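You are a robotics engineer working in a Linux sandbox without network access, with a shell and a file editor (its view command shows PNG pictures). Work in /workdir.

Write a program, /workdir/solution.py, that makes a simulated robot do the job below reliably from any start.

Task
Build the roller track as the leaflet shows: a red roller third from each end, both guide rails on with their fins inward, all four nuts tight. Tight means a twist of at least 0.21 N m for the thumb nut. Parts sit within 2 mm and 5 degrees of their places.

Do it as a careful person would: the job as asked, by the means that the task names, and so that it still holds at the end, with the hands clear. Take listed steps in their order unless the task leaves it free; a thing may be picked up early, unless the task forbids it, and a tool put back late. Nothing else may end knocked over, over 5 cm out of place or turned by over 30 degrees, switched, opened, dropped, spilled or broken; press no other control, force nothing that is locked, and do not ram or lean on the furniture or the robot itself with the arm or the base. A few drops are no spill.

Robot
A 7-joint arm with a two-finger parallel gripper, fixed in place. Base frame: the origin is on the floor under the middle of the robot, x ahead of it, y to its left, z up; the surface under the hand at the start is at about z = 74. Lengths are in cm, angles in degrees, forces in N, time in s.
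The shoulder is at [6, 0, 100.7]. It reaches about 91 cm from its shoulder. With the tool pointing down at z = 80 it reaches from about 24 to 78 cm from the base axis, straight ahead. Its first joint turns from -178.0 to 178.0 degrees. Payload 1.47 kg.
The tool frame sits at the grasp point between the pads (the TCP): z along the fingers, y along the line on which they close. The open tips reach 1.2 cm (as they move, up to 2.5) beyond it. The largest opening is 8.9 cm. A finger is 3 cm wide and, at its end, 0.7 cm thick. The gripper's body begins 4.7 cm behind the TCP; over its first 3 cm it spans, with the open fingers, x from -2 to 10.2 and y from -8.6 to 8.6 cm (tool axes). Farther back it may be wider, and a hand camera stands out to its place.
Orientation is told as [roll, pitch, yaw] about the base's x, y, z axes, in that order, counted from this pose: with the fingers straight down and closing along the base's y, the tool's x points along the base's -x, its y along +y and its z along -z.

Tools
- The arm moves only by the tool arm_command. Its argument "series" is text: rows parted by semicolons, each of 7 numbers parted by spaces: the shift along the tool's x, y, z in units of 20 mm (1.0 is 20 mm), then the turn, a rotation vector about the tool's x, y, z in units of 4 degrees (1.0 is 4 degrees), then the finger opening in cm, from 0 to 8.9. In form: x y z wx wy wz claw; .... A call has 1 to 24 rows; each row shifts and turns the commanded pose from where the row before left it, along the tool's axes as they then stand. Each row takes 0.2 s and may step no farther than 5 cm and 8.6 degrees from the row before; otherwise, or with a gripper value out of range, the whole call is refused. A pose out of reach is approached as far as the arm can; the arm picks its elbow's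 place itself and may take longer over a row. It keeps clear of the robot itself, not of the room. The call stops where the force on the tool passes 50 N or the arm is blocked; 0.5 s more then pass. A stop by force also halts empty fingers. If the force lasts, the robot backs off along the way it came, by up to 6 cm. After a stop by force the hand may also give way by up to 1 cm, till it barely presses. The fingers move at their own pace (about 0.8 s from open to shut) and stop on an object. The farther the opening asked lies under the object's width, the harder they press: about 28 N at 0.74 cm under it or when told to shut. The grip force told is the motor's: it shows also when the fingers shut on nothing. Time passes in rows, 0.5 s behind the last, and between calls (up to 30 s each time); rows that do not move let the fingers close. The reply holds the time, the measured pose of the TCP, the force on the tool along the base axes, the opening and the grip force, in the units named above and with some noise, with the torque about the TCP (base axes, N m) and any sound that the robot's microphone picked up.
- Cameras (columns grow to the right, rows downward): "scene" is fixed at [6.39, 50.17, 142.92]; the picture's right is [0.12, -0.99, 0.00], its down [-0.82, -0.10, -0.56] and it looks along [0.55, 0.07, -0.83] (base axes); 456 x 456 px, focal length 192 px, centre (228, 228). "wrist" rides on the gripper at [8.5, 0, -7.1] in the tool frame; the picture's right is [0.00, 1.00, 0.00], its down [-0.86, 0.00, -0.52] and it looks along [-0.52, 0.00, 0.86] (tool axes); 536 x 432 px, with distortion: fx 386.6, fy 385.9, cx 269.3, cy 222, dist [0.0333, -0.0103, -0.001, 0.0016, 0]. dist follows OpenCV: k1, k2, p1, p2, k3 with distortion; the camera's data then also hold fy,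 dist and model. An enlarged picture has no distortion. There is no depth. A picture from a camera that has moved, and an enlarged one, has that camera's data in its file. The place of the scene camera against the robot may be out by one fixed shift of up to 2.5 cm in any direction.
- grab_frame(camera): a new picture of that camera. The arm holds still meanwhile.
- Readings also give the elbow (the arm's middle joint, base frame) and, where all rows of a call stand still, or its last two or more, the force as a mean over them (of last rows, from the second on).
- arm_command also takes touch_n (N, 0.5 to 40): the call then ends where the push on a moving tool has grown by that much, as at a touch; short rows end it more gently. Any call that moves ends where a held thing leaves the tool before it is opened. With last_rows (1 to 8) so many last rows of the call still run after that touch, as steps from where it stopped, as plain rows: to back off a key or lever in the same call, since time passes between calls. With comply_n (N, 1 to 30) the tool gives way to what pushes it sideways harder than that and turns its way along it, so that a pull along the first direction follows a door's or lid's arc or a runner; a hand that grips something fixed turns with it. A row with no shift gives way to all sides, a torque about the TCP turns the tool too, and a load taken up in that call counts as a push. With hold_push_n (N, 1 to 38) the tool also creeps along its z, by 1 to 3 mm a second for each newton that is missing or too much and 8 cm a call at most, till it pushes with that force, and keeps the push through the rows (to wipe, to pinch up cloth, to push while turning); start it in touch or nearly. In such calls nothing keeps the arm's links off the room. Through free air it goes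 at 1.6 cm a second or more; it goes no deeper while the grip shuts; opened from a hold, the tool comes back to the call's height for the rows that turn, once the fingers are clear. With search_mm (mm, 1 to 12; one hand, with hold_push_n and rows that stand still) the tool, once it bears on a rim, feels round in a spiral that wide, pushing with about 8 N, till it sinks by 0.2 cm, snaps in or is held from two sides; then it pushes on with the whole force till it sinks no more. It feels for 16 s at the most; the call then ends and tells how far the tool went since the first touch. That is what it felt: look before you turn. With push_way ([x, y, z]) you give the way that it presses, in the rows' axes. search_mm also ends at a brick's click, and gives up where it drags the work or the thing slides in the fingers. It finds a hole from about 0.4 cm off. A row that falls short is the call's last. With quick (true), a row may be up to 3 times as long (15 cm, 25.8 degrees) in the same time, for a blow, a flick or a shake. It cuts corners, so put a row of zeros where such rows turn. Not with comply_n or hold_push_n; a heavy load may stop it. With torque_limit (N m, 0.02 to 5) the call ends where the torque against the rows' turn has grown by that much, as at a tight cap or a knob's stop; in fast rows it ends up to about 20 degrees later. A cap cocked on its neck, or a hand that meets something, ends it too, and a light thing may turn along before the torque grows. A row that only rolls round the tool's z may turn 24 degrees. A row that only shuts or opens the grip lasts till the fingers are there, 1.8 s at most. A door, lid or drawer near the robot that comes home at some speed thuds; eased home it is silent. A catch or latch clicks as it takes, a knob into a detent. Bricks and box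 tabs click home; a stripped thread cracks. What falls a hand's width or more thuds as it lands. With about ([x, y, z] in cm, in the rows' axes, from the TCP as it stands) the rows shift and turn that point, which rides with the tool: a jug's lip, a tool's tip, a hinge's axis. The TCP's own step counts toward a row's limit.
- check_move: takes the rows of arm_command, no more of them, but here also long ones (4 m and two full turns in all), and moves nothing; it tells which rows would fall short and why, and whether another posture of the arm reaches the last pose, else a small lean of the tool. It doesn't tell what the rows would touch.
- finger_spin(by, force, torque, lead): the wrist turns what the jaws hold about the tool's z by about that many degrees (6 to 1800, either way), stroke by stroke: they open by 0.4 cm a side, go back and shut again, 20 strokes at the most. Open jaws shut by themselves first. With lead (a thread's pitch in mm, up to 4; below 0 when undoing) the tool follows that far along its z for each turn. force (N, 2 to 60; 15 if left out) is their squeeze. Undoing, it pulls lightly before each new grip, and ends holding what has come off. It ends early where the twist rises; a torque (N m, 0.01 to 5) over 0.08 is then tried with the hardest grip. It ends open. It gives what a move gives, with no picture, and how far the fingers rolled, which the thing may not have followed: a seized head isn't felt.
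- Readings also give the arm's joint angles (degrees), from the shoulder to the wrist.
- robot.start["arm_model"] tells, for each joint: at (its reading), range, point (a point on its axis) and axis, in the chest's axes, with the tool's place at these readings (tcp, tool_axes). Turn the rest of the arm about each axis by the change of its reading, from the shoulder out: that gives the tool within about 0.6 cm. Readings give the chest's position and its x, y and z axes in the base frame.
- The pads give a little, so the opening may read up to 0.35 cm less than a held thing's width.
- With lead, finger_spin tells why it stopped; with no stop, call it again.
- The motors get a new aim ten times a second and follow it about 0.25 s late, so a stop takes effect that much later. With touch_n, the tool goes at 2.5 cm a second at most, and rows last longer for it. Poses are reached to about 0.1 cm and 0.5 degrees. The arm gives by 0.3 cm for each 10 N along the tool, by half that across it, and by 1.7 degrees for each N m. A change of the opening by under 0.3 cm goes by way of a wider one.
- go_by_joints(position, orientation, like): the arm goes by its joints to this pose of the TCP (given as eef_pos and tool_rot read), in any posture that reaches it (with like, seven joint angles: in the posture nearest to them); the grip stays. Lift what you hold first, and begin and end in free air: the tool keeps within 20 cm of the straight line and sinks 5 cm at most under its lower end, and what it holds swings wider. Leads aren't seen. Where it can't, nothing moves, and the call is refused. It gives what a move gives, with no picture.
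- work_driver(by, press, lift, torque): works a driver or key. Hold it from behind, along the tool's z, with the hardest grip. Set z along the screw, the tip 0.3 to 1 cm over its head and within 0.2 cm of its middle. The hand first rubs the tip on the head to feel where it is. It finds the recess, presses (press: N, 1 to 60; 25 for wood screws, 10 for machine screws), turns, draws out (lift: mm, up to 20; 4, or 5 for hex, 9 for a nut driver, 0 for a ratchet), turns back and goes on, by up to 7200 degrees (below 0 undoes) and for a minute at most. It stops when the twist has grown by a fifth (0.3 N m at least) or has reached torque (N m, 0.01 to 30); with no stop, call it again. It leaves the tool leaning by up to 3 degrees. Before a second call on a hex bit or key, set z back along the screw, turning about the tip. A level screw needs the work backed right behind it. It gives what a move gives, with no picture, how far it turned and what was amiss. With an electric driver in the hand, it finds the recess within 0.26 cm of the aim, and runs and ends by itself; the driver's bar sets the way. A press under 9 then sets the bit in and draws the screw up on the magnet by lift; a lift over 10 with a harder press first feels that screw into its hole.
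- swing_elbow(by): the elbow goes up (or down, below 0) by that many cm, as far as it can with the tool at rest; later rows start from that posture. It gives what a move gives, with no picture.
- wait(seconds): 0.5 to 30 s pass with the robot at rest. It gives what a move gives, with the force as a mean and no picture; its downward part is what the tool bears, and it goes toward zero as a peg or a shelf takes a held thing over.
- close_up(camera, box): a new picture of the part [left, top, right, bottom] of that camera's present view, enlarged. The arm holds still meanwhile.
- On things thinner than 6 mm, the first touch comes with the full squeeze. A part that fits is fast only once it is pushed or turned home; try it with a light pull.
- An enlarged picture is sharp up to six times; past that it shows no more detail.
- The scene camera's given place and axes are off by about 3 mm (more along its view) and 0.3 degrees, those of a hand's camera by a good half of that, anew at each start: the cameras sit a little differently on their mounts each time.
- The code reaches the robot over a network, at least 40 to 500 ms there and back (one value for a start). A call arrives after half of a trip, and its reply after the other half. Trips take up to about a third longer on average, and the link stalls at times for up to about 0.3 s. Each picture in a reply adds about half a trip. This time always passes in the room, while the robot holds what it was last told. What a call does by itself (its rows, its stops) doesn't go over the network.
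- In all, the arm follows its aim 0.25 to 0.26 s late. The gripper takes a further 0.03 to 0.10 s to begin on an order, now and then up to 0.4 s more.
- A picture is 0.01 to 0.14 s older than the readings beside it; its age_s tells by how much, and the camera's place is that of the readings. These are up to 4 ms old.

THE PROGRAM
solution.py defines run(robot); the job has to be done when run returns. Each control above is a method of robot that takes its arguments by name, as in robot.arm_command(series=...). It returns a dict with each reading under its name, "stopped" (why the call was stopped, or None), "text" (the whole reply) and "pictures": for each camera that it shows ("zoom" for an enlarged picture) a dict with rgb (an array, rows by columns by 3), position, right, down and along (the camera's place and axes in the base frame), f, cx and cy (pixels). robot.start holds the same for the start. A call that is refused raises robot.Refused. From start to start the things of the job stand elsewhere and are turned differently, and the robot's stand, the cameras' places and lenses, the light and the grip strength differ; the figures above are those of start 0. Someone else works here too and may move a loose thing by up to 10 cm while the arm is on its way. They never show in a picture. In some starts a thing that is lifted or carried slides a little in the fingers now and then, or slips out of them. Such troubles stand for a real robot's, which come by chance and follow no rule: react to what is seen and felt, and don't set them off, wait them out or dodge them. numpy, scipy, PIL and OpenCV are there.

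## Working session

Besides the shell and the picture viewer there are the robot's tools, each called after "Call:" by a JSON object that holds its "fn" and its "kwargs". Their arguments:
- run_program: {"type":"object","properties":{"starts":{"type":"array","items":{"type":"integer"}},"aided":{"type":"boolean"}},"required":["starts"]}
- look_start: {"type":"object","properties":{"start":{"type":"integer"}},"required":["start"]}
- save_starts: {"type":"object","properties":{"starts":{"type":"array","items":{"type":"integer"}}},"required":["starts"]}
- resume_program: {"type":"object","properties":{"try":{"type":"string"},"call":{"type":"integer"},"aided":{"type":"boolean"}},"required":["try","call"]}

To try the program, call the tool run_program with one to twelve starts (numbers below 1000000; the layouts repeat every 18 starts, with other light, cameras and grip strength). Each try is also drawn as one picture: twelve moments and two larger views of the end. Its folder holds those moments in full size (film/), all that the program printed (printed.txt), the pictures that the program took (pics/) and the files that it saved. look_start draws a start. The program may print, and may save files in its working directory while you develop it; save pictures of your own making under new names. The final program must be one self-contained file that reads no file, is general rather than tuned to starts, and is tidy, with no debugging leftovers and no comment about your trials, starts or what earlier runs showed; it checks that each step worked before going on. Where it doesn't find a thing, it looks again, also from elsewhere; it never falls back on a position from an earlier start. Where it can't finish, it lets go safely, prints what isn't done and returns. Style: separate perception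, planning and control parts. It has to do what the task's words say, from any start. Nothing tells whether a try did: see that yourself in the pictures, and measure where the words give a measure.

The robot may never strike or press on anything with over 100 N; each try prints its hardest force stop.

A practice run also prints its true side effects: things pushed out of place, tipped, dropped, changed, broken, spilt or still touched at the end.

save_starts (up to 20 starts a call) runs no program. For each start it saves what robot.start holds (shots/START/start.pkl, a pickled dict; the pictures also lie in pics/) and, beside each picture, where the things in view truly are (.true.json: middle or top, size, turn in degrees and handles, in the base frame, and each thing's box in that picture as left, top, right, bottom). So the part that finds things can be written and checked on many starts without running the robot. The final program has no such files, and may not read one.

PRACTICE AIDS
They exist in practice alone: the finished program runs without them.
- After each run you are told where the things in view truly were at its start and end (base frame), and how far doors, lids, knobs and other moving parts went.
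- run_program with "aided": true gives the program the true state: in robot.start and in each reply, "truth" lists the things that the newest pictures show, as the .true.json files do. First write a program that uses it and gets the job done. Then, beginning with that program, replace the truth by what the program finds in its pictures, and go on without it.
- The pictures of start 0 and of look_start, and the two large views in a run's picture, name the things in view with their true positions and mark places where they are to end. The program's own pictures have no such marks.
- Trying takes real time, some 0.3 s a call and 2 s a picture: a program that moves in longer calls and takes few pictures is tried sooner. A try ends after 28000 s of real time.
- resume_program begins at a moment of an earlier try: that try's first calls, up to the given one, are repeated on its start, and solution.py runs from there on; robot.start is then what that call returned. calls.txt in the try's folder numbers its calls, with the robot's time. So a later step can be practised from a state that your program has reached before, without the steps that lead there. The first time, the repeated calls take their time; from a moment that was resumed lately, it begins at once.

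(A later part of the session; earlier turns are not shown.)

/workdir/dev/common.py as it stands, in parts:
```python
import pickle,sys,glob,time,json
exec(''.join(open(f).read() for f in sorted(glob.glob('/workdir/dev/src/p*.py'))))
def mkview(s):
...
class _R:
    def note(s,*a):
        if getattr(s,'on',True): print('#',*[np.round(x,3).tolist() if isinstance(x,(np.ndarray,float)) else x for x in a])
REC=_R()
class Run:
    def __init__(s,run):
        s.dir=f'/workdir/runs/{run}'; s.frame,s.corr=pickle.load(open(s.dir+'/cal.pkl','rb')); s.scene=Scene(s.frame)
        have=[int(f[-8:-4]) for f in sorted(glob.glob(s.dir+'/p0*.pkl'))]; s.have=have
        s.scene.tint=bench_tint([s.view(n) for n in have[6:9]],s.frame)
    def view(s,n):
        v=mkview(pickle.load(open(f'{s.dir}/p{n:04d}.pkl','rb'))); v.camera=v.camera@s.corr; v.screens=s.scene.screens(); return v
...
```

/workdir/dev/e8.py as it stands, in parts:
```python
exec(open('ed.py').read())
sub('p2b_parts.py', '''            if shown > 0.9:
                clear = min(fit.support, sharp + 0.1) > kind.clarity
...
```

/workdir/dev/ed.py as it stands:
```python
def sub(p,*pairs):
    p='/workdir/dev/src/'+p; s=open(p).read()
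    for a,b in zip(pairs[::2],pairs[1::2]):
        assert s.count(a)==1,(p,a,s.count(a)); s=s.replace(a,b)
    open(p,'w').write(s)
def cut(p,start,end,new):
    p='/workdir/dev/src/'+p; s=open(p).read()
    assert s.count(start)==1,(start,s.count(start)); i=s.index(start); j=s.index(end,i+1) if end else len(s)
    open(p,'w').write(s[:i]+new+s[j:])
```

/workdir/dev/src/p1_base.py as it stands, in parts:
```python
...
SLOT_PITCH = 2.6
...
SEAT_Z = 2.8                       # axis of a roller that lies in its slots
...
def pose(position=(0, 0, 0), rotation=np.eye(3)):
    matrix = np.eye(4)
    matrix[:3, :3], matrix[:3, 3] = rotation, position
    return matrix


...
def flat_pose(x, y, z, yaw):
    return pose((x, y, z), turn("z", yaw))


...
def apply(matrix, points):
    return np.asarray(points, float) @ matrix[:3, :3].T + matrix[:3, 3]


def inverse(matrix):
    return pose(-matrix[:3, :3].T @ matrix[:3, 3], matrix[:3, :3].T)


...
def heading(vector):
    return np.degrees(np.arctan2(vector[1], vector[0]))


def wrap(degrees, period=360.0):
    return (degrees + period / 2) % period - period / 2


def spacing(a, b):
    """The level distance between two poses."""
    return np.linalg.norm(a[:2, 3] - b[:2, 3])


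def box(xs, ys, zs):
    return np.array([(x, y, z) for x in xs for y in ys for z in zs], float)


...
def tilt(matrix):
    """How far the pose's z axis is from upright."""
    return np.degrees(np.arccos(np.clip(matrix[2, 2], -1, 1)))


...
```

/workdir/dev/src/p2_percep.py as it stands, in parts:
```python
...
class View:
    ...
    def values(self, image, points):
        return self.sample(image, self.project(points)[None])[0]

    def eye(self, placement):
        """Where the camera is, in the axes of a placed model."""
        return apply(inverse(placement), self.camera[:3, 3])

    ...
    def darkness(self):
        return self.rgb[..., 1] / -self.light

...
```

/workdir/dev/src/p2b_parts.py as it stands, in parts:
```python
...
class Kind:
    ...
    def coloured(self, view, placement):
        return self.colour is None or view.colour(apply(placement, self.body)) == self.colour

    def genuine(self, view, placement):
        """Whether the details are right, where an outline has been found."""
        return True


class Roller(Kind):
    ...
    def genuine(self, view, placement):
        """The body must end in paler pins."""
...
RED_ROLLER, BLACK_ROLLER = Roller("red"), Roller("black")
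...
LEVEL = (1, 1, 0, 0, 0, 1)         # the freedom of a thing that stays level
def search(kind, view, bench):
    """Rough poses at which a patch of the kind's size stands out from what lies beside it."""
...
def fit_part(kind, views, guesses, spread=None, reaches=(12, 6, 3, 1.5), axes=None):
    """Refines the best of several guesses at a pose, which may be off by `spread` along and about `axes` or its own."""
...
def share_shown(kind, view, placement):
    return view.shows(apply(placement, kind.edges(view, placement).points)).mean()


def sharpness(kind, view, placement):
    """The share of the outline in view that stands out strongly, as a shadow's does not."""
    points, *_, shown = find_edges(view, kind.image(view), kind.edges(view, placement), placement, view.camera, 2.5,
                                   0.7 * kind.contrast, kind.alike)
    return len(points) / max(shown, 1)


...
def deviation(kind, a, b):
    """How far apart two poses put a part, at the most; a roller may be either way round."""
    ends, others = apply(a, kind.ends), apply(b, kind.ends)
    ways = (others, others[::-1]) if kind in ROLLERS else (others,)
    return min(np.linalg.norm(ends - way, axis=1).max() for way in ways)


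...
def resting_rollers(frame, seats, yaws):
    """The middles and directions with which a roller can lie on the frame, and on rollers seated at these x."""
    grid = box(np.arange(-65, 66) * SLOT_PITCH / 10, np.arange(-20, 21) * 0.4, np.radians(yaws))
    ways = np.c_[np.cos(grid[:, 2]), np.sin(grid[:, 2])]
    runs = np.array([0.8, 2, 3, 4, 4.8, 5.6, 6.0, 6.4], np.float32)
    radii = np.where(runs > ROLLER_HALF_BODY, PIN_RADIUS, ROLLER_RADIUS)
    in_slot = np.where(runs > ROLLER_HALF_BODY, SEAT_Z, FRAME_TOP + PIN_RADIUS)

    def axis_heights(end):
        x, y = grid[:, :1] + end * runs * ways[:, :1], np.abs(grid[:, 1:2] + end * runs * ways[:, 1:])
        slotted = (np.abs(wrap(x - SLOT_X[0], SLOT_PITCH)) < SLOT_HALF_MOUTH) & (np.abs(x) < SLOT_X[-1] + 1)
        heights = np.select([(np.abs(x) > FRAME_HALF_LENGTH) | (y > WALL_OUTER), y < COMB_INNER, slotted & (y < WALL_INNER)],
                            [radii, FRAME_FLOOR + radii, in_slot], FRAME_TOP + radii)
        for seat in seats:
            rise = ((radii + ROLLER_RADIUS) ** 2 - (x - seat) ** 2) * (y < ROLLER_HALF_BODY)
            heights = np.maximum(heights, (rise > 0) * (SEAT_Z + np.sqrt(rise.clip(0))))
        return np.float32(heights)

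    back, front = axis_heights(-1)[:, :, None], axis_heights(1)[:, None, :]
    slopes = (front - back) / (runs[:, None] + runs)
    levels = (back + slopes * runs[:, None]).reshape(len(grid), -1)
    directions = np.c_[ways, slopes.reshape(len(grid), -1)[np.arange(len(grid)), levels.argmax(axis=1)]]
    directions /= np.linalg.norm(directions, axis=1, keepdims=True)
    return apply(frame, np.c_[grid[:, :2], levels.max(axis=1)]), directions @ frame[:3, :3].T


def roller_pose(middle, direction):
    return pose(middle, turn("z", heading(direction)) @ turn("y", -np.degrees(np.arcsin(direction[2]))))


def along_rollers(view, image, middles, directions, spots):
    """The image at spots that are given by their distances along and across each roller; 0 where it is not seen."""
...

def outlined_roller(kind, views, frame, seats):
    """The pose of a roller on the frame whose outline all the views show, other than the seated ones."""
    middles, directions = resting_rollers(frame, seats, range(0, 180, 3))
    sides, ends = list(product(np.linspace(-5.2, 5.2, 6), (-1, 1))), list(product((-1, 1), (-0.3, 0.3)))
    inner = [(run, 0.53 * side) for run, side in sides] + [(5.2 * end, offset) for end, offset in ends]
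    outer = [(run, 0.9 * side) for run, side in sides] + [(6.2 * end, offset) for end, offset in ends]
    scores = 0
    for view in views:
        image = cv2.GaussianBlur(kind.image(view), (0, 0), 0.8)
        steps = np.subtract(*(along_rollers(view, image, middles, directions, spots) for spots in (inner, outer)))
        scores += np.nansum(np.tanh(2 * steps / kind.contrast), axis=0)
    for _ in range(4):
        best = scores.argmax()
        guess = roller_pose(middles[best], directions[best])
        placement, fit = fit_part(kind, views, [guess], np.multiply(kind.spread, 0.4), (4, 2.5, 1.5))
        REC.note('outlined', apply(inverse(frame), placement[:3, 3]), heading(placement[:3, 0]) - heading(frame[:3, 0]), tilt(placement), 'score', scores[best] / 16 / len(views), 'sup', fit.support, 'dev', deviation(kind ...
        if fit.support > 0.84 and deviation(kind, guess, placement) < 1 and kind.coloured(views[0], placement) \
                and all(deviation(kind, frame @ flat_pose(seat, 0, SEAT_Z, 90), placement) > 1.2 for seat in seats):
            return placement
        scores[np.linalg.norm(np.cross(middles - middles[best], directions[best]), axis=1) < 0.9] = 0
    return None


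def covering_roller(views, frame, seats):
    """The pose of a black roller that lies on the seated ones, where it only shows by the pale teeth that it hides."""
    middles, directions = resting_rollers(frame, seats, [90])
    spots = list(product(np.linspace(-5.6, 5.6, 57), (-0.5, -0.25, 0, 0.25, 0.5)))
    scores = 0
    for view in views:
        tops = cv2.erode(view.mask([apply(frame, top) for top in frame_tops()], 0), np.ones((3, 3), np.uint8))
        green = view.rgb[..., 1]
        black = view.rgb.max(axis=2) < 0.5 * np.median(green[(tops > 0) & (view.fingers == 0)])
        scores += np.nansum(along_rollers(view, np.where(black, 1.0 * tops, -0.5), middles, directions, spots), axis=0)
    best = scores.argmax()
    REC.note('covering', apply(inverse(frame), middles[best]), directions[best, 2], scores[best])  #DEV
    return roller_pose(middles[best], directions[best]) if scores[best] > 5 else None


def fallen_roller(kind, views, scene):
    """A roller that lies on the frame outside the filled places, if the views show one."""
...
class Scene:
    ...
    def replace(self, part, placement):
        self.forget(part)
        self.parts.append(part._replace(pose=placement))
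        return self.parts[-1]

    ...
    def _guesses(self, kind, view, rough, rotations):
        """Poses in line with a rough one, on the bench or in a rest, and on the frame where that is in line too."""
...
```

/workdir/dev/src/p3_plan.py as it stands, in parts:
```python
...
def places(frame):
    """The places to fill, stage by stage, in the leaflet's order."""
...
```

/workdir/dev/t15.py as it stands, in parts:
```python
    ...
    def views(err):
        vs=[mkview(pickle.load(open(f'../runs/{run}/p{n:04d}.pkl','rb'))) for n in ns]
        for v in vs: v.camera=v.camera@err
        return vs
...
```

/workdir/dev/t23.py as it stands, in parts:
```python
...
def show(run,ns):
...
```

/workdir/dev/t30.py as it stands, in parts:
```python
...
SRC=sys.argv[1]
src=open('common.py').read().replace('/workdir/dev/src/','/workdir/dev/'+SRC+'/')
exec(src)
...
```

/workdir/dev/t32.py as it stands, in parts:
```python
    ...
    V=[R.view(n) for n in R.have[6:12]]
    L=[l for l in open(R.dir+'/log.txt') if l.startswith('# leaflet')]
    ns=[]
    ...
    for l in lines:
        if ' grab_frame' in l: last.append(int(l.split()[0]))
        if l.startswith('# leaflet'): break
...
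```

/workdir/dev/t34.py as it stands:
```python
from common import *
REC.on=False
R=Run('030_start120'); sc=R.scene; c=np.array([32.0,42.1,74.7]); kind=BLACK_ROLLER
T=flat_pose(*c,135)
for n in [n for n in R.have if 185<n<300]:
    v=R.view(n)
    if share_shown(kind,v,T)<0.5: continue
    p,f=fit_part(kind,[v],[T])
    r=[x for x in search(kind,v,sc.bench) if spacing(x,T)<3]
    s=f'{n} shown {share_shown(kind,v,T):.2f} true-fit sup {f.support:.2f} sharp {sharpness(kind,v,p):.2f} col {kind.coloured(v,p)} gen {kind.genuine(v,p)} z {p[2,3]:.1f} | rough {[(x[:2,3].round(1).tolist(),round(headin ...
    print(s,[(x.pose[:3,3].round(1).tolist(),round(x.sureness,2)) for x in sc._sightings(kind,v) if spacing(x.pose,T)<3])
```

```bash
cd /workdir/dev; sed -i 's/flat_pose(\*c,135)/flat_pose(*c,42)/; s/185<n<300/185<n<262/' t34.py; cat >> t34.py <<'E'
    for rough in r:
        g=sc._guesses(kind,v,rough,[np.eye(3)])
        for gg in g:
            p,f=fit_part(kind,[v],[gg],np.multiply(kind.spread,LEVEL)); p2,f2=fit_part(kind,[v],[gg])
            print('      ',gg[:3,3].round(1),'level',p[:3,3].round(1),round(f.support,2),round(sharpness(kind,v,p),2),kind.coloured(v,p),'free',p2[:3,3].round(1),round(f2.support,2),round(sharpness(kind,v,p2),2),kind.genuine(v,p2))
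E
python3 t34.py | cut -c1-170
```

```text
190 shown 1.00 true-fit sup 0.62 sharp 0.73 col True gen True z 81.5 | rough [([32.5, 42.1], 40)] []
       [32.5 42.1 75.6] level [32.6 41.7 75.6] 0.58 0.47 True free [33.6 41.9 81.5] 0.62 0.73 True
       [33.3 42.2 78.3] level [33.2 42.1 78.3] 0.42 0.47 True free [33.8 42.  82. ] 0.62 0.71 False
192 shown 0.87 true-fit sup 0.82 sharp 0.59 col True gen True z 74.7 | rough [([32.7, 42.1], 40)] []
       [32.7 42.1 75.6] level [32.5 41.7 75.6] 0.35 0.4 True free [32.6 41.5 76. ] 0.32 0.42 True
       [33.8 41.5 78.3] level [33.7 41.5 78.3] 0.42 0.41 True free [36. 39. 86.] 0.68 0.66 True
194 shown 1.00 true-fit sup 0.84 sharp 0.71 col True gen True z 74.6 | rough [([31.2, 41.2], 40)] []
       [31.2 41.2 75.6] level [31.2 41.2 75.6] 0.29 0.26 True free [31.5 42.1 79.7] 0.42 0.45 False
196 shown 0.93 true-fit sup 0.58 sharp 0.57 col True gen True z 81.0 | rough [([33.8, 42.5], 40)] []
       [33.8 42.5 75.6] level [33.4 42.2 75.6] 0.61 0.49 True free [35.7 42.1 77.9] 0.72 0.55 True
       [36.3 42.4 78.3] level [36.5 42.5 78.3] 0.73 0.53 True free [38.8 42.4 80.9] 0.69 0.69 True
198 shown 0.80 true-fit sup 0.67 sharp 0.90 col True gen True z 72.8 | rough [([34.1, 42.3], 40)] []
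       [34.1 42.3 75.6] level [33.7 41.6 75.6] 0.53 0.89 True free [35.4 39.9 78. ] 0.54 0.64 True
       [36.5 40.4 78.3] level [36.9 40.7 78.3] 0.64 0.7 True free [37.5 40.1 79.1] 0.66 0.64 True
210 shown 0.89 true-fit sup 0.75 sharp 0.73 col True gen True z 79.1 | rough [([33.8, 42.9], 40)] []
       [33.8 42.9 75.6] level [33.5 42.6 75.6] 0.69 0.25 True free [34.4 42.6 77.2] 0.85 0.4 False
       [35.7 43.6 78.3] level [35.7 43.5 78.3] 0.41 0.42 True free [35.9 43.5 79.1] 0.67 0.64 True
218 shown 1.00 true-fit sup 0.53 sharp 0.55 col True gen True z 78.7 | rough [([33.2, 42.3], 40)] []
       [33.2 42.3 75.6] level [33.1 42.2 75.6] 0.72 0.3 True free [33.7 42.  77.5] 0.7 0.31 True
       [34.9 43.  78.3] level [35.  43.  78.3] 0.6 0.39 True free [34.6 43.  77.3] 0.75 0.39 True
222 shown 0.82 true-fit sup 0.59 sharp 0.70 col True gen False z 74.8 | rough [([32.4, 42.0], 40)] []
       [32.4 42.  75.6] level [33.1 41.9 75.6] 0.53 0.68 True free [32.7 41.9 76.2] 0.47 0.68 True
       [33.1 41.4 78.3] level [33.3 41.6 78.3] 0.58 0.78 True free [33.  41.7 77.6] 0.55 0.75 True
226 shown 1.00 true-fit sup 0.49 sharp 0.72 col True gen True z 75.8 | rough [([31.9, 42.1], 40)] []
       [31.9 42.1 75.6] level [32.  42.2 75.6] 0.54 0.74 True free [31.8 42.6 77.2] 0.6 0.73 True
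232 shown 0.91 true-fit sup 0.86 sharp 0.87 col True gen True z 74.5 | rough [([32.6, 41.9], 40)] []
       [32.6 41.9 75.6] level [32.7 41.8 75.6] 0.37 0.56 True free [32.6 41.9 75.3] 0.38 0.62 True
       [33.4 41.3 78.3] level [33.5 41.6 78.3] 0.46 0.72 True free [33.6 41.6 78.5] 0.47 0.73 True
234 shown 1.00 true-fit sup 0.47 sharp 0.56 col True gen True z 75.8 | rough [([31.8, 42.2], 40)] []
       [31.8 42.2 75.6] level [31.9 42.3 75.6] 0.52 0.59 True free [31.7 42.4 76.4] 0.47 0.58 True
238 shown 1.00 true-fit sup 0.60 sharp 0.75 col True gen True z 74.3 | rough [([32.4, 42.1], 45)] []
       [32.4 42.1 75.6] level [32.6 41.8 75.6] 0.54 0.74 True free [32.4 41.7 74.6] 0.6 0.75 True
       [33.  42.5 78.3] level [32.8 42.1 78.3] 0.53 0.54 True free [32.8 42.  78.3] 0.52 0.51 True
244 shown 0.85 true-fit sup 0.85 sharp 0.82 col True gen True z 74.6 | rough [([32.9, 42.1], 40)] []
       [32.9 42.1 75.6] level [33.  42.2 75.6] 0.39 0.53 True free [33.2 41.6 77.2] 0.39 0.56 True
       [33.9 41.5 78.3] level [33.6 41.4 78.3] 0.43 0.57 True free [35.8 39.  85.5] 0.65 0.75 True
248 shown 0.86 true-fit sup 0.83 sharp 0.78 col True gen True z 74.7 | rough [([33.3, 42.5], 40)] []
       [33.3 42.5 75.6] level [33.1 42.2 75.6] 0.35 0.51 True free [32.8 42.6 74.4] 0.39 0.46 True
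       [34.3 41.8 78.3] level [33.8 41.6 78.3] 0.39 0.49 True free [34.1 41.  79.9] 0.39 0.58 True
250 shown 1.00 true-fit sup 0.85 sharp 0.76 col True gen True z 74.7 | rough [([31.2, 41.1], 40)] []
       [31.2 41.1 75.6] level [31.3 41.2 75.6] 0.27 0.27 True free [31.4 42.  79.2] 0.39 0.39 False
252 shown 0.93 true-fit sup 0.54 sharp 0.53 col True gen True z 81.0 | rough [([33.7, 42.3], 40)] []
       [33.7 42.3 75.6] level [33.4 42.1 75.6] 0.61 0.5 True free [38.  41.8 80.6] 0.64 0.69 True
       [36.3 42.3 78.3] level [36.  41.9 78.3] 0.72 0.54 True free [38.1 41.6 81. ] 0.63 0.62 False
254 shown 0.80 true-fit sup 0.89 sharp 0.89 col True gen True z 72.0 | rough [([34.1, 42.1], 40)] []
       [34.1 42.1 75.6] level [33.6 41.6 75.6] 0.55 0.95 True free [35.  40.1 77.6] 0.53 0.76 True
       [36.5 40.2 78.3] level [36.9 40.7 78.3] 0.58 0.68 True free [37.4 40.1 79.1] 0.6 0.64 True
256 shown 0.90 true-fit sup 0.55 sharp 0.78 col True gen True z 74.9 | rough [([32.9, 42.4], 40)] []
       [32.9 42.4 75.6] level [32.5 42.1 75.6] 0.5 0.76 True free [32.8 42.4 75.3] 0.52 0.75 True
       [33.6 41.8 78.3] level [33.3 41.7 78.3] 0.58 0.84 True free [33.1 41.7 78.1] 0.57 0.83 True
260 shown 1.00 true-fit sup 0.47 sharp 0.73 col True gen True z 75.3 | rough [([32.1, 42.1], 40)] []
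       [32.1 42.1 75.6] level [31.8 42.1 75.6] 0.46 0.72 True free [31.8 42.6 77.3] 0.49 0.74 True
```

```bash
cd /workdir/dev; cat > t35.py <<'E'
from common import *
REC.on=False
R=Run('030_start120'); sc=R.scene; c=np.array([32.0,42.1,74.7]); kind=BLACK_ROLLER
T=flat_pose(*c,42)
V=[R.view(n) for n in (190,192,194,196,226,232)]
T,f=fit_part(kind,V,[flat_pose(*c,y) for y in (40,42,44)],(0.3,0.3,0.01,0,0.01,2),(3,2,1.5)); print(T[:3,3],heading(T[:3,0]),f.support)
import copy
def mk(level):
    k=copy.copy(kind); k.image=lambda v: np.maximum(v.darkness(),-level); return k
for n in [n for n in R.have if 185<n<262]:
    v=R.view(n)
    if share_shown(kind,v,T)<0.5: continue
    p,f=fit_part(kind,[v],[T],None,(3,1.5))
    s=f'{n} shown {share_shown(kind,v,T):.2f} narrow sup {f.support:.2f} sharp {sharpness(kind,v,p):.2f} dev {deviation(kind,p,T):.1f} body {np.median(v.values(v.darkness(),apply(T,kind.body))):.2f}'
    for level in (0.45,0.55):
        k=mk(level)
        for rough in [x for x in search(kind,v,sc.bench) if spacing(x,T)<3]:
            g=sc._guesses(kind,v,rough,[np.eye(3)])
            p,f=fit_part(k,[v],g); p,f=fit_part(kind,[v],[p],None,(3,1.5))
            s+=f' | {level}: {f.support:.2f} {sharpness(kind,v,p):.2f} dev {deviation(kind,p,T):.1f}'
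    print(s)
E
python3 t35.py | cut -c1-170
```

```text
[32.01573686 42.20701245 74.69725875] 44.618155831100715 0.8282312925170068
190 shown 1.00 narrow sup 0.80 sharp 0.56 dev 0.1 body -0.33 | 0.45: 0.63 0.70 dev 10.1 | 0.55: 0.64 0.69 dev 10.1
192 shown 0.87 narrow sup 0.82 sharp 0.59 dev 0.2 body -0.34 | 0.45: 0.51 0.44 dev 4.3 | 0.55: 0.70 0.70 dev 13.1
194 shown 1.00 narrow sup 0.83 sharp 0.72 dev 0.2 body -0.38 | 0.45: 0.73 0.62 dev 0.8 | 0.55: 0.55 0.55 dev 9.8
196 shown 0.91 narrow sup 0.80 sharp 0.50 dev 0.6 body -0.29 | 0.45: 0.65 0.47 dev 5.3 | 0.55: 0.81 0.55 dev 6.6
198 shown 0.82 narrow sup 0.29 sharp 0.48 dev 0.2 body -0.25 | 0.45: 0.64 0.81 dev 3.6 | 0.55: 0.52 0.70 dev 5.1
210 shown 0.88 narrow sup 0.36 sharp 0.34 dev 0.1 body -0.28 | 0.45: 0.78 0.38 dev 5.6 | 0.55: 0.89 0.40 dev 4.6
218 shown 1.00 narrow sup 0.76 sharp 0.38 dev 0.3 body -0.28 | 0.45: 0.70 0.33 dev 4.9 | 0.55: 0.69 0.34 dev 5.0
222 shown 0.85 narrow sup 0.89 sharp 0.81 dev 0.2 body -0.34 | 0.45: 0.89 0.84 dev 0.6 | 0.55: 0.88 0.80 dev 0.4
226 shown 1.00 narrow sup 0.89 sharp 0.78 dev 1.1 body -0.38 | 0.45: 0.89 0.80 dev 1.4 | 0.55: 0.91 0.78 dev 1.9
232 shown 0.90 narrow sup 0.87 sharp 0.87 dev 0.4 body -0.37 | 0.45: 0.86 0.87 dev 0.3 | 0.55: 0.86 0.86 dev 0.6
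234 shown 1.00 narrow sup 0.77 sharp 0.50 dev 1.3 body -0.38 | 0.45: 0.78 0.48 dev 1.9 | 0.55: 0.90 0.92 dev 15.4
238 shown 1.00 narrow sup 0.85 sharp 0.84 dev 0.8 body -0.37 | 0.45: 0.54 0.86 dev 1.0 | 0.55: 0.85 0.84 dev 0.7
244 shown 0.87 narrow sup 0.85 sharp 0.81 dev 0.2 body -0.34 | 0.45: 0.56 0.55 dev 1.3 | 0.55: 0.79 0.76 dev 12.8
248 shown 0.87 narrow sup 0.83 sharp 0.79 dev 0.1 body -0.34 | 0.45: 0.91 0.60 dev 5.5 | 0.55: 0.61 0.64 dev 14.3
250 shown 1.00 narrow sup 0.85 sharp 0.73 dev 0.1 body -0.38 | 0.45: 0.77 0.65 dev 0.4 | 0.55: 0.53 0.56 dev 9.8
252 shown 0.91 narrow sup 0.81 sharp 0.50 dev 0.6 body -0.30 | 0.45: 0.64 0.46 dev 5.4 | 0.55: 0.81 0.55 dev 6.4
254 shown 0.82 narrow sup 0.52 sharp 0.67 dev 5.2 body -0.23 | 0.45: 0.81 0.87 dev 4.9 | 0.55: 0.51 0.76 dev 6.0
256 shown 0.90 narrow sup 0.86 sharp 0.89 dev 0.3 body -0.33 | 0.45: 0.58 0.78 dev 0.6 | 0.55: 0.81 0.78 dev 1.2
260 shown 1.00 narrow sup 0.86 sharp 0.76 dev 1.0 body -0.38 | 0.45: 0.86 0.77 dev 1.3 | 0.55: 0.88 0.77 dev 1.8
```

```bash
cd /workdir/dev; cat > t36.py <<'E'
import sys,os
SRC=sys.argv[1]; part=int(sys.argv[2])
exec(open('common.py').read().replace('/workdir/dev/src/','/workdir/dev/'+SRC+'/'))
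REC.on=len(sys.argv)>3
import re
cases=[]
for d in sorted(glob.glob('../runs/0[1-9]*')):
    if not os.path.exists(d+'/log.txt') or not os.path.exists(d+'/cal.pkl'): continue
    L=open(d+'/log.txt').read().split('\n'); g=[]; done=set(); cur=None; prev=''; k=0
    if not any(l.startswith('# frame') for l in L): continue
    for l in L:
        if ' grab_frame' in l: g.append(int(l.split()[0]))
        if l.startswith('# ====='):
            name=' '.join(l.split()[2:-1])
            if cur and cur!=name: done.add(cur)
            cur=name
        if l.startswith('# outlined') and not prev.startswith('# outlined') and cur and 'roller' in cur:
            k+=1
            if k<=4: cases.append((os.path.basename(d),g[-4:],cur,set(done)-{cur}))
        prev=l
if len(sys.argv)>3: cases=[c for c in cases if re.search(sys.argv[3],c[0]+' '+str(c[1][0]))]
else: cases=cases[part::2]
for run,ns,cur,done in cases:
    R=Run(run); P=[p for s in places(R.frame) for p in s]; R.scene.filled=[p for p in P if p.name in done]
    kind=RED_ROLLER if cur.startswith('red') else BLACK_ROLLER; t0=time.time()
    p=fallen_roller(kind,[R.view(n) for n in ns],R.scene)
    print(run,ns[0],kind.name[0],len(done),None if p is None else (apply(inverse(R.frame),p.pose[:3,3]).round(1).tolist(),round(wrap(heading(p.pose[:3,0])-heading(R.frame[:3,0]),180)),round(tilt(p.pose))),flush=True)
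E
time (python3 t36.py src_bak7 0 > o0.txt & python3 t36.py src_bak7 1 > o1.txt; wait); sort o0.txt o1.txt > fallen_old.txt; cat fallen_old.txt
```

```text
020_start21 111 r 0 None
020_start21 160 r 0 None
020_start21 213 r 0 None
020_start21 62 r 0 None
020_start25 107 b 2 None
020_start25 226 b 7 None
020_start25 40 r 0 None
020_start25 83 r 1 ([13.6, -1.9, 3.0], 89, 19)
020_start31 144 b 6 ([-11.4, -0.2, 2.1], -68, 10)
020_start31 165 b 7 None
020_start31 217 b 8 None
020_start31 241 b 8 None
020_start33 139 r 1 None
020_start33 46 r 0 None
020_start33 72 r 0 None
020_start33 97 r 0 None
021_start20 103 b 2 ([-12.3, -1.4, 2.7], -81, 16)
021_start20 124 b 3 None
021_start20 36 r 0 ([-13.3, -0.6, 2.7], 79, 17)
021_start20 60 r 1 None
021_start39 204 b 7 None
021_start39 269 b 9 ([13.4, -0.6, 2.7], -89, 17)
021_start39 95 b 3 None
021_start49 194 b 9 ([16.5, -1.0, 0.7], -90, 0)
021_start51 209 b 9 None
027_start116 144 b 6 None
027_start119 184 b 8 None
030_start120 192 b 8 None
030_start120 248 b 9 None
030_start120 282 b 9 None
030_start120 313 b 9 None
030_start121 213 b 9 None
030_start121 86 b 3 None
030_start123 122 b 4 None
030_start123 183 b 6 None
030_start123 225 b 7 None
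030_start123 267 b 8 None
real	3m38.201s
user	6m56.630s
sys	0m13.602s
```

```bash
cd /workdir/dev; cat > e11.py <<'E'
exec(open('ed.py').read())
sub('p2b_parts.py', '''    """The middles and directions with which a roller can lie on the frame, and on rollers seated at these x."""
    grid = box(np.arange(-65, 66) * SLOT_PITCH / 10, np.arange(-20, 21) * 0.4, np.radians(yaws))
''', '''    """The middles and directions with which a roller can lie on or by the frame, and on rollers seated at these x."""
    grid = box(np.arange(-80, 81) * SLOT_PITCH / 10, np.arange(-28, 29) * 0.4, np.radians(yaws))
''')
cut('p2b_parts.py', 'def outlined_roller(', 'def covering_roller', '''def pins_shown(view, image, middles, directions):
    """How well each end of each roller shows a pin, as a spot that is paler than what lies on both sides of it."""
    ends = []
    for end in (-1, 1):
        pin, *beside = along_rollers(view, image, middles, directions, [(6.05 * end, offset) for offset in (0, -0.6, 0.6)])
        ends.append(np.nan_to_num(np.tanh(4 * (np.min(beside, axis=0) - pin))).clip(0))
    return np.array(ends)


def outlined_roller(kind, views, frame, seats):
    """The pose of a roller on or by the frame, other than the seated ones, whose outline or pins all the views show."""
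    middles, directions = resting_rollers(frame, seats, range(0, 180, 3))
    sides, ends = list(product(np.linspace(-5.2, 5.2, 6), (-1, 1))), list(product((-1, 1), (-0.3, 0.3)))
    inner = [(run, 0.53 * side) for run, side in sides] + [(5.2 * end, offset) for end, offset in ends]
    outer = [(run, 0.9 * side) for run, side in sides] + [(6.2 * end, offset) for end, offset in ends]
    scores = pins = 0
    for view in views:
        image = cv2.GaussianBlur(kind.image(view), (0, 0), 0.8)
        steps = np.subtract(*(along_rollers(view, image, middles, directions, spots) for spots in (inner, outer)))
        scores += np.nansum(np.tanh(2 * steps / kind.contrast), axis=0)
        pins += pins_shown(view, cv2.GaussianBlur(view.darkness(), (0, 0), 0.8), middles, directions)
    scores += 4 * pins.sum(axis=0)
    for seat in seats:
        local = apply(inverse(frame), middles) - (seat, 0, SEAT_Z)
        scores[(np.abs(local) < (0.5, 1.0, 0.5)).all(axis=1) & (np.abs(directions @ frame[:3, 0]) < 0.08)] = 0
    for _ in range(4):
        best = scores.argmax()
        guess = roller_pose(middles[best], directions[best])
        placement, fit = fit_part(kind, views, [guess], np.multiply(kind.spread, 0.4), (4, 2.5, 1.5))
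        REC.note('outlined', apply(inverse(frame), placement[:3, 3]), heading(placement[:3, 0]) - heading(frame[:3, 0]), tilt(placement), 'score', scores[best] / 16 / len(views), 'pins', pins[:, best], 'sup', fit.support, 'dev', deviation(kind, guess, placement), [kind.coloured(view, placement) for view in views])  #DEV
        if fit.support > (0.6 if pins[:, best].min() > 1 else 0.84) and deviation(kind, guess, placement) < 1 \\
                and kind.coloured(views[0], placement) \\
                and all(deviation(kind, frame @ flat_pose(seat, 0, SEAT_Z, 90), placement) > 1.2 for seat in seats):
            return placement
        scores[np.linalg.norm(np.cross(middles - middles[best], directions[best]), axis=1) < 0.9] = 0
    return None


''')
E
python3 e11.py; time (python3 t36.py src 0 '030_start120 (192|248)|020_start25 83|021_start49' > o0.txt & python3 t36.py src 0 '030_start123 (183|267)|021_start39 269|020_start31 217' > o1.txt; wait); cat o0.txt o1.txt | cut -c1-190
```

```text
# outlined [13.556, -1.852, 2.963] 89.475 19.2 score 1.0084052 pins [0.0, 0.38499999046325684] sup 0.992 dev 0.385 [True, True, True, True]
020_start25 83 r 1 ([13.6, -1.9, 3.0], 89, 19)
# outlined [16.52, -1.767, 0.68] 90.312 0.064 score 0.96921724 pins [0.6230000257492065, 2.1549999713897705] sup 0.998 dev 0.225 [True, True, True, True]
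021_start49 194 b 9 ([16.5, -1.8, 0.7], -90, 0)
# outlined [-17.168, -2.365, 0.664] 89.673 0.186 score 1.0019178 pins [0.9800000190734863, 2.864000082015991] sup 0.706 dev 0.076 [True, True, True, True]
# outlined [-16.138, -0.856, 0.852] 90.79 1.263 score 0.7762696 pins [0.11100000143051147, 0.0] sup 0.448 dev 0.288 [True, True, True, True]
# outlined [-15.463, -1.67, 2.536] 109.626 19.255 score 0.7649962 pins [0.0, 2.73799991607666] sup 0.266 dev 0.315 [True, False, True, True]
# outlined [-6.371, 5.961, 4.373] 0.199 0.971 score 0.689612 pins [2.48799991607666, 1.8880000114440918] sup 0.445 dev 0.221 [False, False, False, False]
# covering [0.26, 0.0, 3.9] 0.0 -6.0
030_start120 192 b 8 None
# outlined [-17.154, -2.381, 0.645] 89.646 0.173 score 1.0178623 pins [0.9800000190734863, 2.753999948501587] sup 0.704 dev 0.08 [True, True, True, True]
# outlined [-7.58, -0.04, 3.511] 88.67 1.394 score 0.7166201 pins [1.8559999465942383, 1.937999963760376] sup 0.569 dev 0.555 [True, True, True, True]
# outlined [-15.399, -1.625, 2.558] 109.51 18.426 score 0.71079606 pins [0.0, 2.13700008392334] sup 0.277 dev 0.206 [True, False, True, True]
# outlined [12.222, -5.311, 2.98] 5.401 21.156 score 0.6831293 pins [2.5269999504089355, 2.453000068664551] sup 0.288 dev 0.344 [False, False, False, False]
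# covering [-2.86, 0.0, 3.9] 0.0 -7.0
030_start120 248 b 9 None
# outlined [-18.628, -0.51, 0.629] 84.331 0.158 score 0.9215763 pins [0.47200000286102295, 1.7120000123977661] sup 0.935 dev 0.317 [True, True, True, True]
020_start31 217 b 8 ([-18.6, -0.5, 0.6], 84, 0)
# outlined [13.357, -0.569, 2.723] 90.582 16.906 score 1.0780025 pins [2.1530001163482666, 0.0] sup 0.982 dev 0.306 [True, True, True, True]
021_start39 269 b 9 ([13.4, -0.6, 2.7], -89, 17)
# outlined [-17.22, -4.151, 0.663] 90.76 0.247 score 1.0036459 pins [2.2149999141693115, 2.200000047683716] sup 0.846 dev 0.29 [True, True, True, True]
030_start123 183 b 6 ([-17.2, -4.2, 0.7], -89, 0)
# outlined [-17.222, -4.15, 0.683] 90.735 0.177 score 0.95433116 pins [1.6319999694824219, 1.5] sup 0.88 dev 0.286 [True, True, True, True]
030_start123 267 b 8 ([-17.2, -4.1, 0.7], -89, 0)
real	1m52.450s
user	3m30.170s
sys	0m11.464s
```

```bash
cd /workdir/dev; cat > e12.py <<'E'
exec(open('ed.py').read())
sub('p2b_parts.py', '''    scores = pins = 0
''', '''    scores = 0
''', '''        pins += pins_shown(view, cv2.GaussianBlur(view.darkness(), (0, 0), 0.8), middles, directions)
    scores += 4 * pins.sum(axis=0)
''', '''        scores += 4 * pins_shown(view, middles, directions)
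    scores /= len(inner) * len(views)
''',
"scores[best] / 16 / len(views), 'pins', pins[:, best],", "scores[best],",
"(0.6 if pins[:, best].min() > 1 else 0.84)", "(0.6 if scores[best] > 0.88 else 0.84)")
cut('p2b_parts.py', 'def pins_shown(', 'def outlined_roller(', '''def pins_shown(view, middles, directions):
    """How many ends of each roller show a pin, as a spot that is paler than what lies on both sides of it."""
    image, count = cv2.GaussianBlur(view.darkness(), (0, 0), 0.8), 0
    for end in (-1, 1):
        pin, *beside = along_rollers(view, image, middles, directions, [(6.05 * end, offset) for offset in (0, -0.6, 0.6)])
        count += np.nan_to_num(np.tanh(4 * (np.min(beside, axis=0) - pin))).clip(0)
    return count


''')
E
python3 e12.py; time (python3 t36.py src 0 '^(020|021_start20)' > o0.txt & python3 t36.py src 0 '^(021_start(39|49|51)|027|030)' > o1.txt; wait); cat o0.txt o1.txt | grep -v covering | awk '/^# outl/{if(!p)print; p=1; next}{p=0;print}' | sed 's/\[\(True\|False\).*//' | paste - - | cut -c1-190
```

```text
# outlined [-3.64, 5.958, 4.629] 0.011 0.284 score 1.1452259 sup 0.612 dev 0.359 	020_start21 62 r 0 None
# outlined [-3.749, 5.972, 4.667] 0.256 0.876 score 1.0978638 sup 0.595 dev 0.467 	020_start21 111 r 0 None
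# outlined [-3.27, 5.926, 4.598] -0.374 0.589 score 1.0764263 sup 0.536 dev 0.374 	020_start21 160 r 0 None
# outlined [-3.607, 5.962, 4.66] -0.09 0.246 score 1.1294498 sup 0.547 dev 0.389 	020_start21 213 r 0 None
# outlined [-3.84, 5.992, 4.449] 0.039 1.007 score 0.93685424 sup 0.57 dev 0.255 	020_start25 40 r 0 None
# outlined [13.556, -1.852, 2.963] 89.475 19.2 score 1.0084051 sup 0.992 dev 0.385 	020_start25 83 r 1 ([13.6, -1.9, 3.0], 89, 19)
# outlined [-6.297, 5.987, 4.39] -0.082 0.412 score 0.87741965 sup 0.497 dev 0.145 	020_start25 107 b 2 None
# outlined [6.265, 5.967, 4.489] 0.034 0.793 score 0.78072363 sup 0.466 dev 0.27 	020_start25 226 b 7 None
# outlined [-11.42, -0.188, 2.097] 112.133 10.126 score 1.0375328 sup 0.922 dev 0.461 	020_start31 144 b 6 ([-11.4, -0.2, 2.1], -68, 10)
# outlined [5.535, 0.478, 4.052] 89.93 0.126 score 0.75552344 sup 0.639 dev 0.264 	020_start31 165 b 7 None
# outlined [-18.628, -0.51, 0.629] 84.331 0.158 score 0.9215763 sup 0.935 dev 0.317 	020_start31 217 b 8 ([-18.6, -0.5, 0.6], 84, 0)
# outlined [-18.184, -0.535, 0.964] 90.6 5.168 score 0.8750298 sup 0.585 dev 0.829 	020_start31 241 b 8 None
# outlined [-17.625, -6.62, 0.748] 98.325 0.307 score 1.096876 sup 0.86 dev 0.226 	020_start33 46 r 0 ([-17.6, -6.6, 0.7], -82, 0)
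# outlined [-17.597, -6.605, 0.76] 98.375 0.395 score 0.99906194 sup 0.855 dev 0.25 	020_start33 72 r 0 ([-17.6, -6.6, 0.8], -82, 0)
# outlined [-17.606, -6.609, 0.747] 98.323 0.406 score 1.0423461 sup 0.848 dev 0.245 	020_start33 97 r 0 ([-17.6, -6.6, 0.7], -82, 0)
# outlined [-17.628, -6.63, 0.7] 98.331 0.264 score 1.1098394 sup 0.854 dev 0.216 	020_start33 139 r 1 ([-17.6, -6.6, 0.7], -82, 0)
# outlined [-13.285, -0.632, 2.734] 79.157 16.82 score 1.1270298 sup 0.99 dev 0.223 	021_start20 36 r 0 ([-13.3, -0.6, 2.7], 79, 17)
# outlined [1.251, 6.073, 3.66] 0.018 0.26 score 0.859963 sup 0.631 dev 0.671 	021_start20 60 r 1 None
# outlined [-12.345, -1.389, 2.701] 98.978 16.426 score 1.0741215 sup 0.957 dev 0.264 	021_start20 103 b 2 ([-12.3, -1.4, 2.7], -81, 16)
# outlined [-6.749, 6.0, 3.958] 0.254 2.052 score 0.8139632 sup 0.488 dev 0.545 	021_start20 124 b 3 None
# outlined [18.663, -5.571, 0.712] 75.959 0.109 score 0.9097231 sup 0.907 dev 0.159 	021_start39 95 b 3 ([18.7, -5.6, 0.7], 76, 0)
# outlined [5.481, 0.056, 4.082] 90.054 0.236 score 0.8619564 sup 0.728 dev 0.214 	021_start39 204 b 7 None
# outlined [13.357, -0.569, 2.723] 90.582 16.906 score 1.0780025 sup 0.982 dev 0.306 	021_start39 269 b 9 ([13.4, -0.6, 2.7], -89, 17)
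# outlined [16.52, -1.767, 0.68] 90.312 0.064 score 0.9692172 sup 0.998 dev 0.225 	021_start49 194 b 9 ([16.5, -1.8, 0.7], -90, 0)
# outlined [-6.289, 5.979, 4.242] 0.282 1.467 score 0.79573405 sup 0.496 dev 0.209 	021_start51 209 b 9 None
# outlined [6.308, 5.974, 4.395] -0.053 0.222 score 0.7463123 sup 0.475 dev 0.226 	027_start116 144 b 6 None
# outlined [11.128, -4.904, 3.175] 8.356 23.97 score 0.77594256 sup 0.303 dev 0.365 	027_start119 184 b 8 None
# outlined [-17.168, -2.365, 0.664] 89.673 0.186 score 1.0019178 sup 0.706 dev 0.076 	030_start120 192 b 8 ([-17.2, -2.4, 0.7], 90, 0)
# outlined [-17.154, -2.381, 0.645] 89.646 0.173 score 1.0178623 sup 0.704 dev 0.08 	030_start120 248 b 9 ([-17.2, -2.4, 0.6], 90, 0)
# outlined [-17.174, -2.378, 0.643] 89.659 0.174 score 0.99621946 sup 0.716 dev 0.091 	030_start120 282 b 9 ([-17.2, -2.4, 0.6], 90, 0)
# outlined [-17.176, -2.371, 0.628] 89.7 0.196 score 1.0083715 sup 0.7 dev 0.106 	030_start120 313 b 9 ([-17.2, -2.4, 0.6], 90, 0)
# outlined [-6.206, 5.948, 4.489] -0.214 1.426 score 0.83392143 sup 0.512 dev 0.339 	030_start121 86 b 3 None
# outlined [-7.587, -0.038, 3.533] 88.969 0.902 score 0.74755853 sup 0.646 dev 0.481 	030_start121 213 b 9 None
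# outlined [13.939, -5.157, 2.347] 5.843 15.739 score 0.8096129 sup 0.44 dev 0.22 	030_start123 122 b 4 None
# outlined [-17.22, -4.151, 0.663] 90.76 0.247 score 1.0036459 sup 0.846 dev 0.29 	030_start123 183 b 6 ([-17.2, -4.2, 0.7], -89, 0)
# outlined [-17.187, -4.139, 0.715] 90.731 0.139 score 0.95090413 sup 0.863 dev 0.172 	030_start123 225 b 7 ([-17.2, -4.1, 0.7], -89, 0)
# outlined [-17.222, -4.15, 0.683] 90.735 0.177 score 0.9543311 sup 0.88 dev 0.286 	030_start123 267 b 8 ([-17.2, -4.1, 0.7], -89, 0)
real	7m40.380s
user	14m18.699s
sys	0m49.291s
```

```bash
cd /workdir/dev; ls; wc -l src/*.py; cat build.sh
```

```text
ba0.py
build.sh
c2.npy
common.py
devfoot.py
e1.py
e10.py
e11.py
e12.py
e2.py
e3.py
e4.py
e5.py
e6.py
e7.py
e8.py
e9.py
ed.py
fallen_old.txt
feat_b.npy
feat_n.npy
frames.pkl
geo.py
lg.sh
lib0.py
m_scene0.png
m_scene1.png
m_wrist0.png
m_wrist1.png
mkres.py
mm.py
mont.py
n_stray.py
o0.txt
o1.txt
o2.txt
ortho0.py
show.sh
src
src_bak1
src_bak2
src_bak3
src_bak4
src_bak5
src_bak6
src_bak7
st0.pkl
st1.pkl
survey
t1.py
t10.py
t11.py
t12.py
t13.py
t14.py
t15.py
t16.py
t17.py
t18.py
t19.py
t2.py
t20.py
t21.py
t22.py
t23.py
t24.py
t25.py
t26.py
t27.py
t28.py
t29.py
t3.py
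t30.py
t31.py
t32.py
t33.py
t34.py
t35.py
t36.py
t4.py
t5.py
t6.py
t7.py
t8.py
t9.py
t_cal.py
t_dim.py
t_false.py
t_feat.py
t_find.py
t_frame.py
t_hand.py
t_nut.py
t_parts.py
t_plan.py
t_scene.py
t_show.py
t_stat.py
v.png
x_all.py
x_body.py
x_cal.py
x_cfg.py
x_drop.py
x_head.py
x_m.py
x_nut.py
x_q.py
x_res.py
x_start.py
   202 src/p1_base.py
   304 src/p2_percep.py
   659 src/p2b_parts.py
   502 src/p3_plan.py
   132 src/p4_control.py
   469 src/p5_job.py
  2268 total
#!/bin/bash
# build.sh [experiment file] : core + experiment + recorder
cd /workdir/dev
cat src/p*.py $1 devfoot.py > ../solution.py && python3 -m py_compile ../solution.py
```

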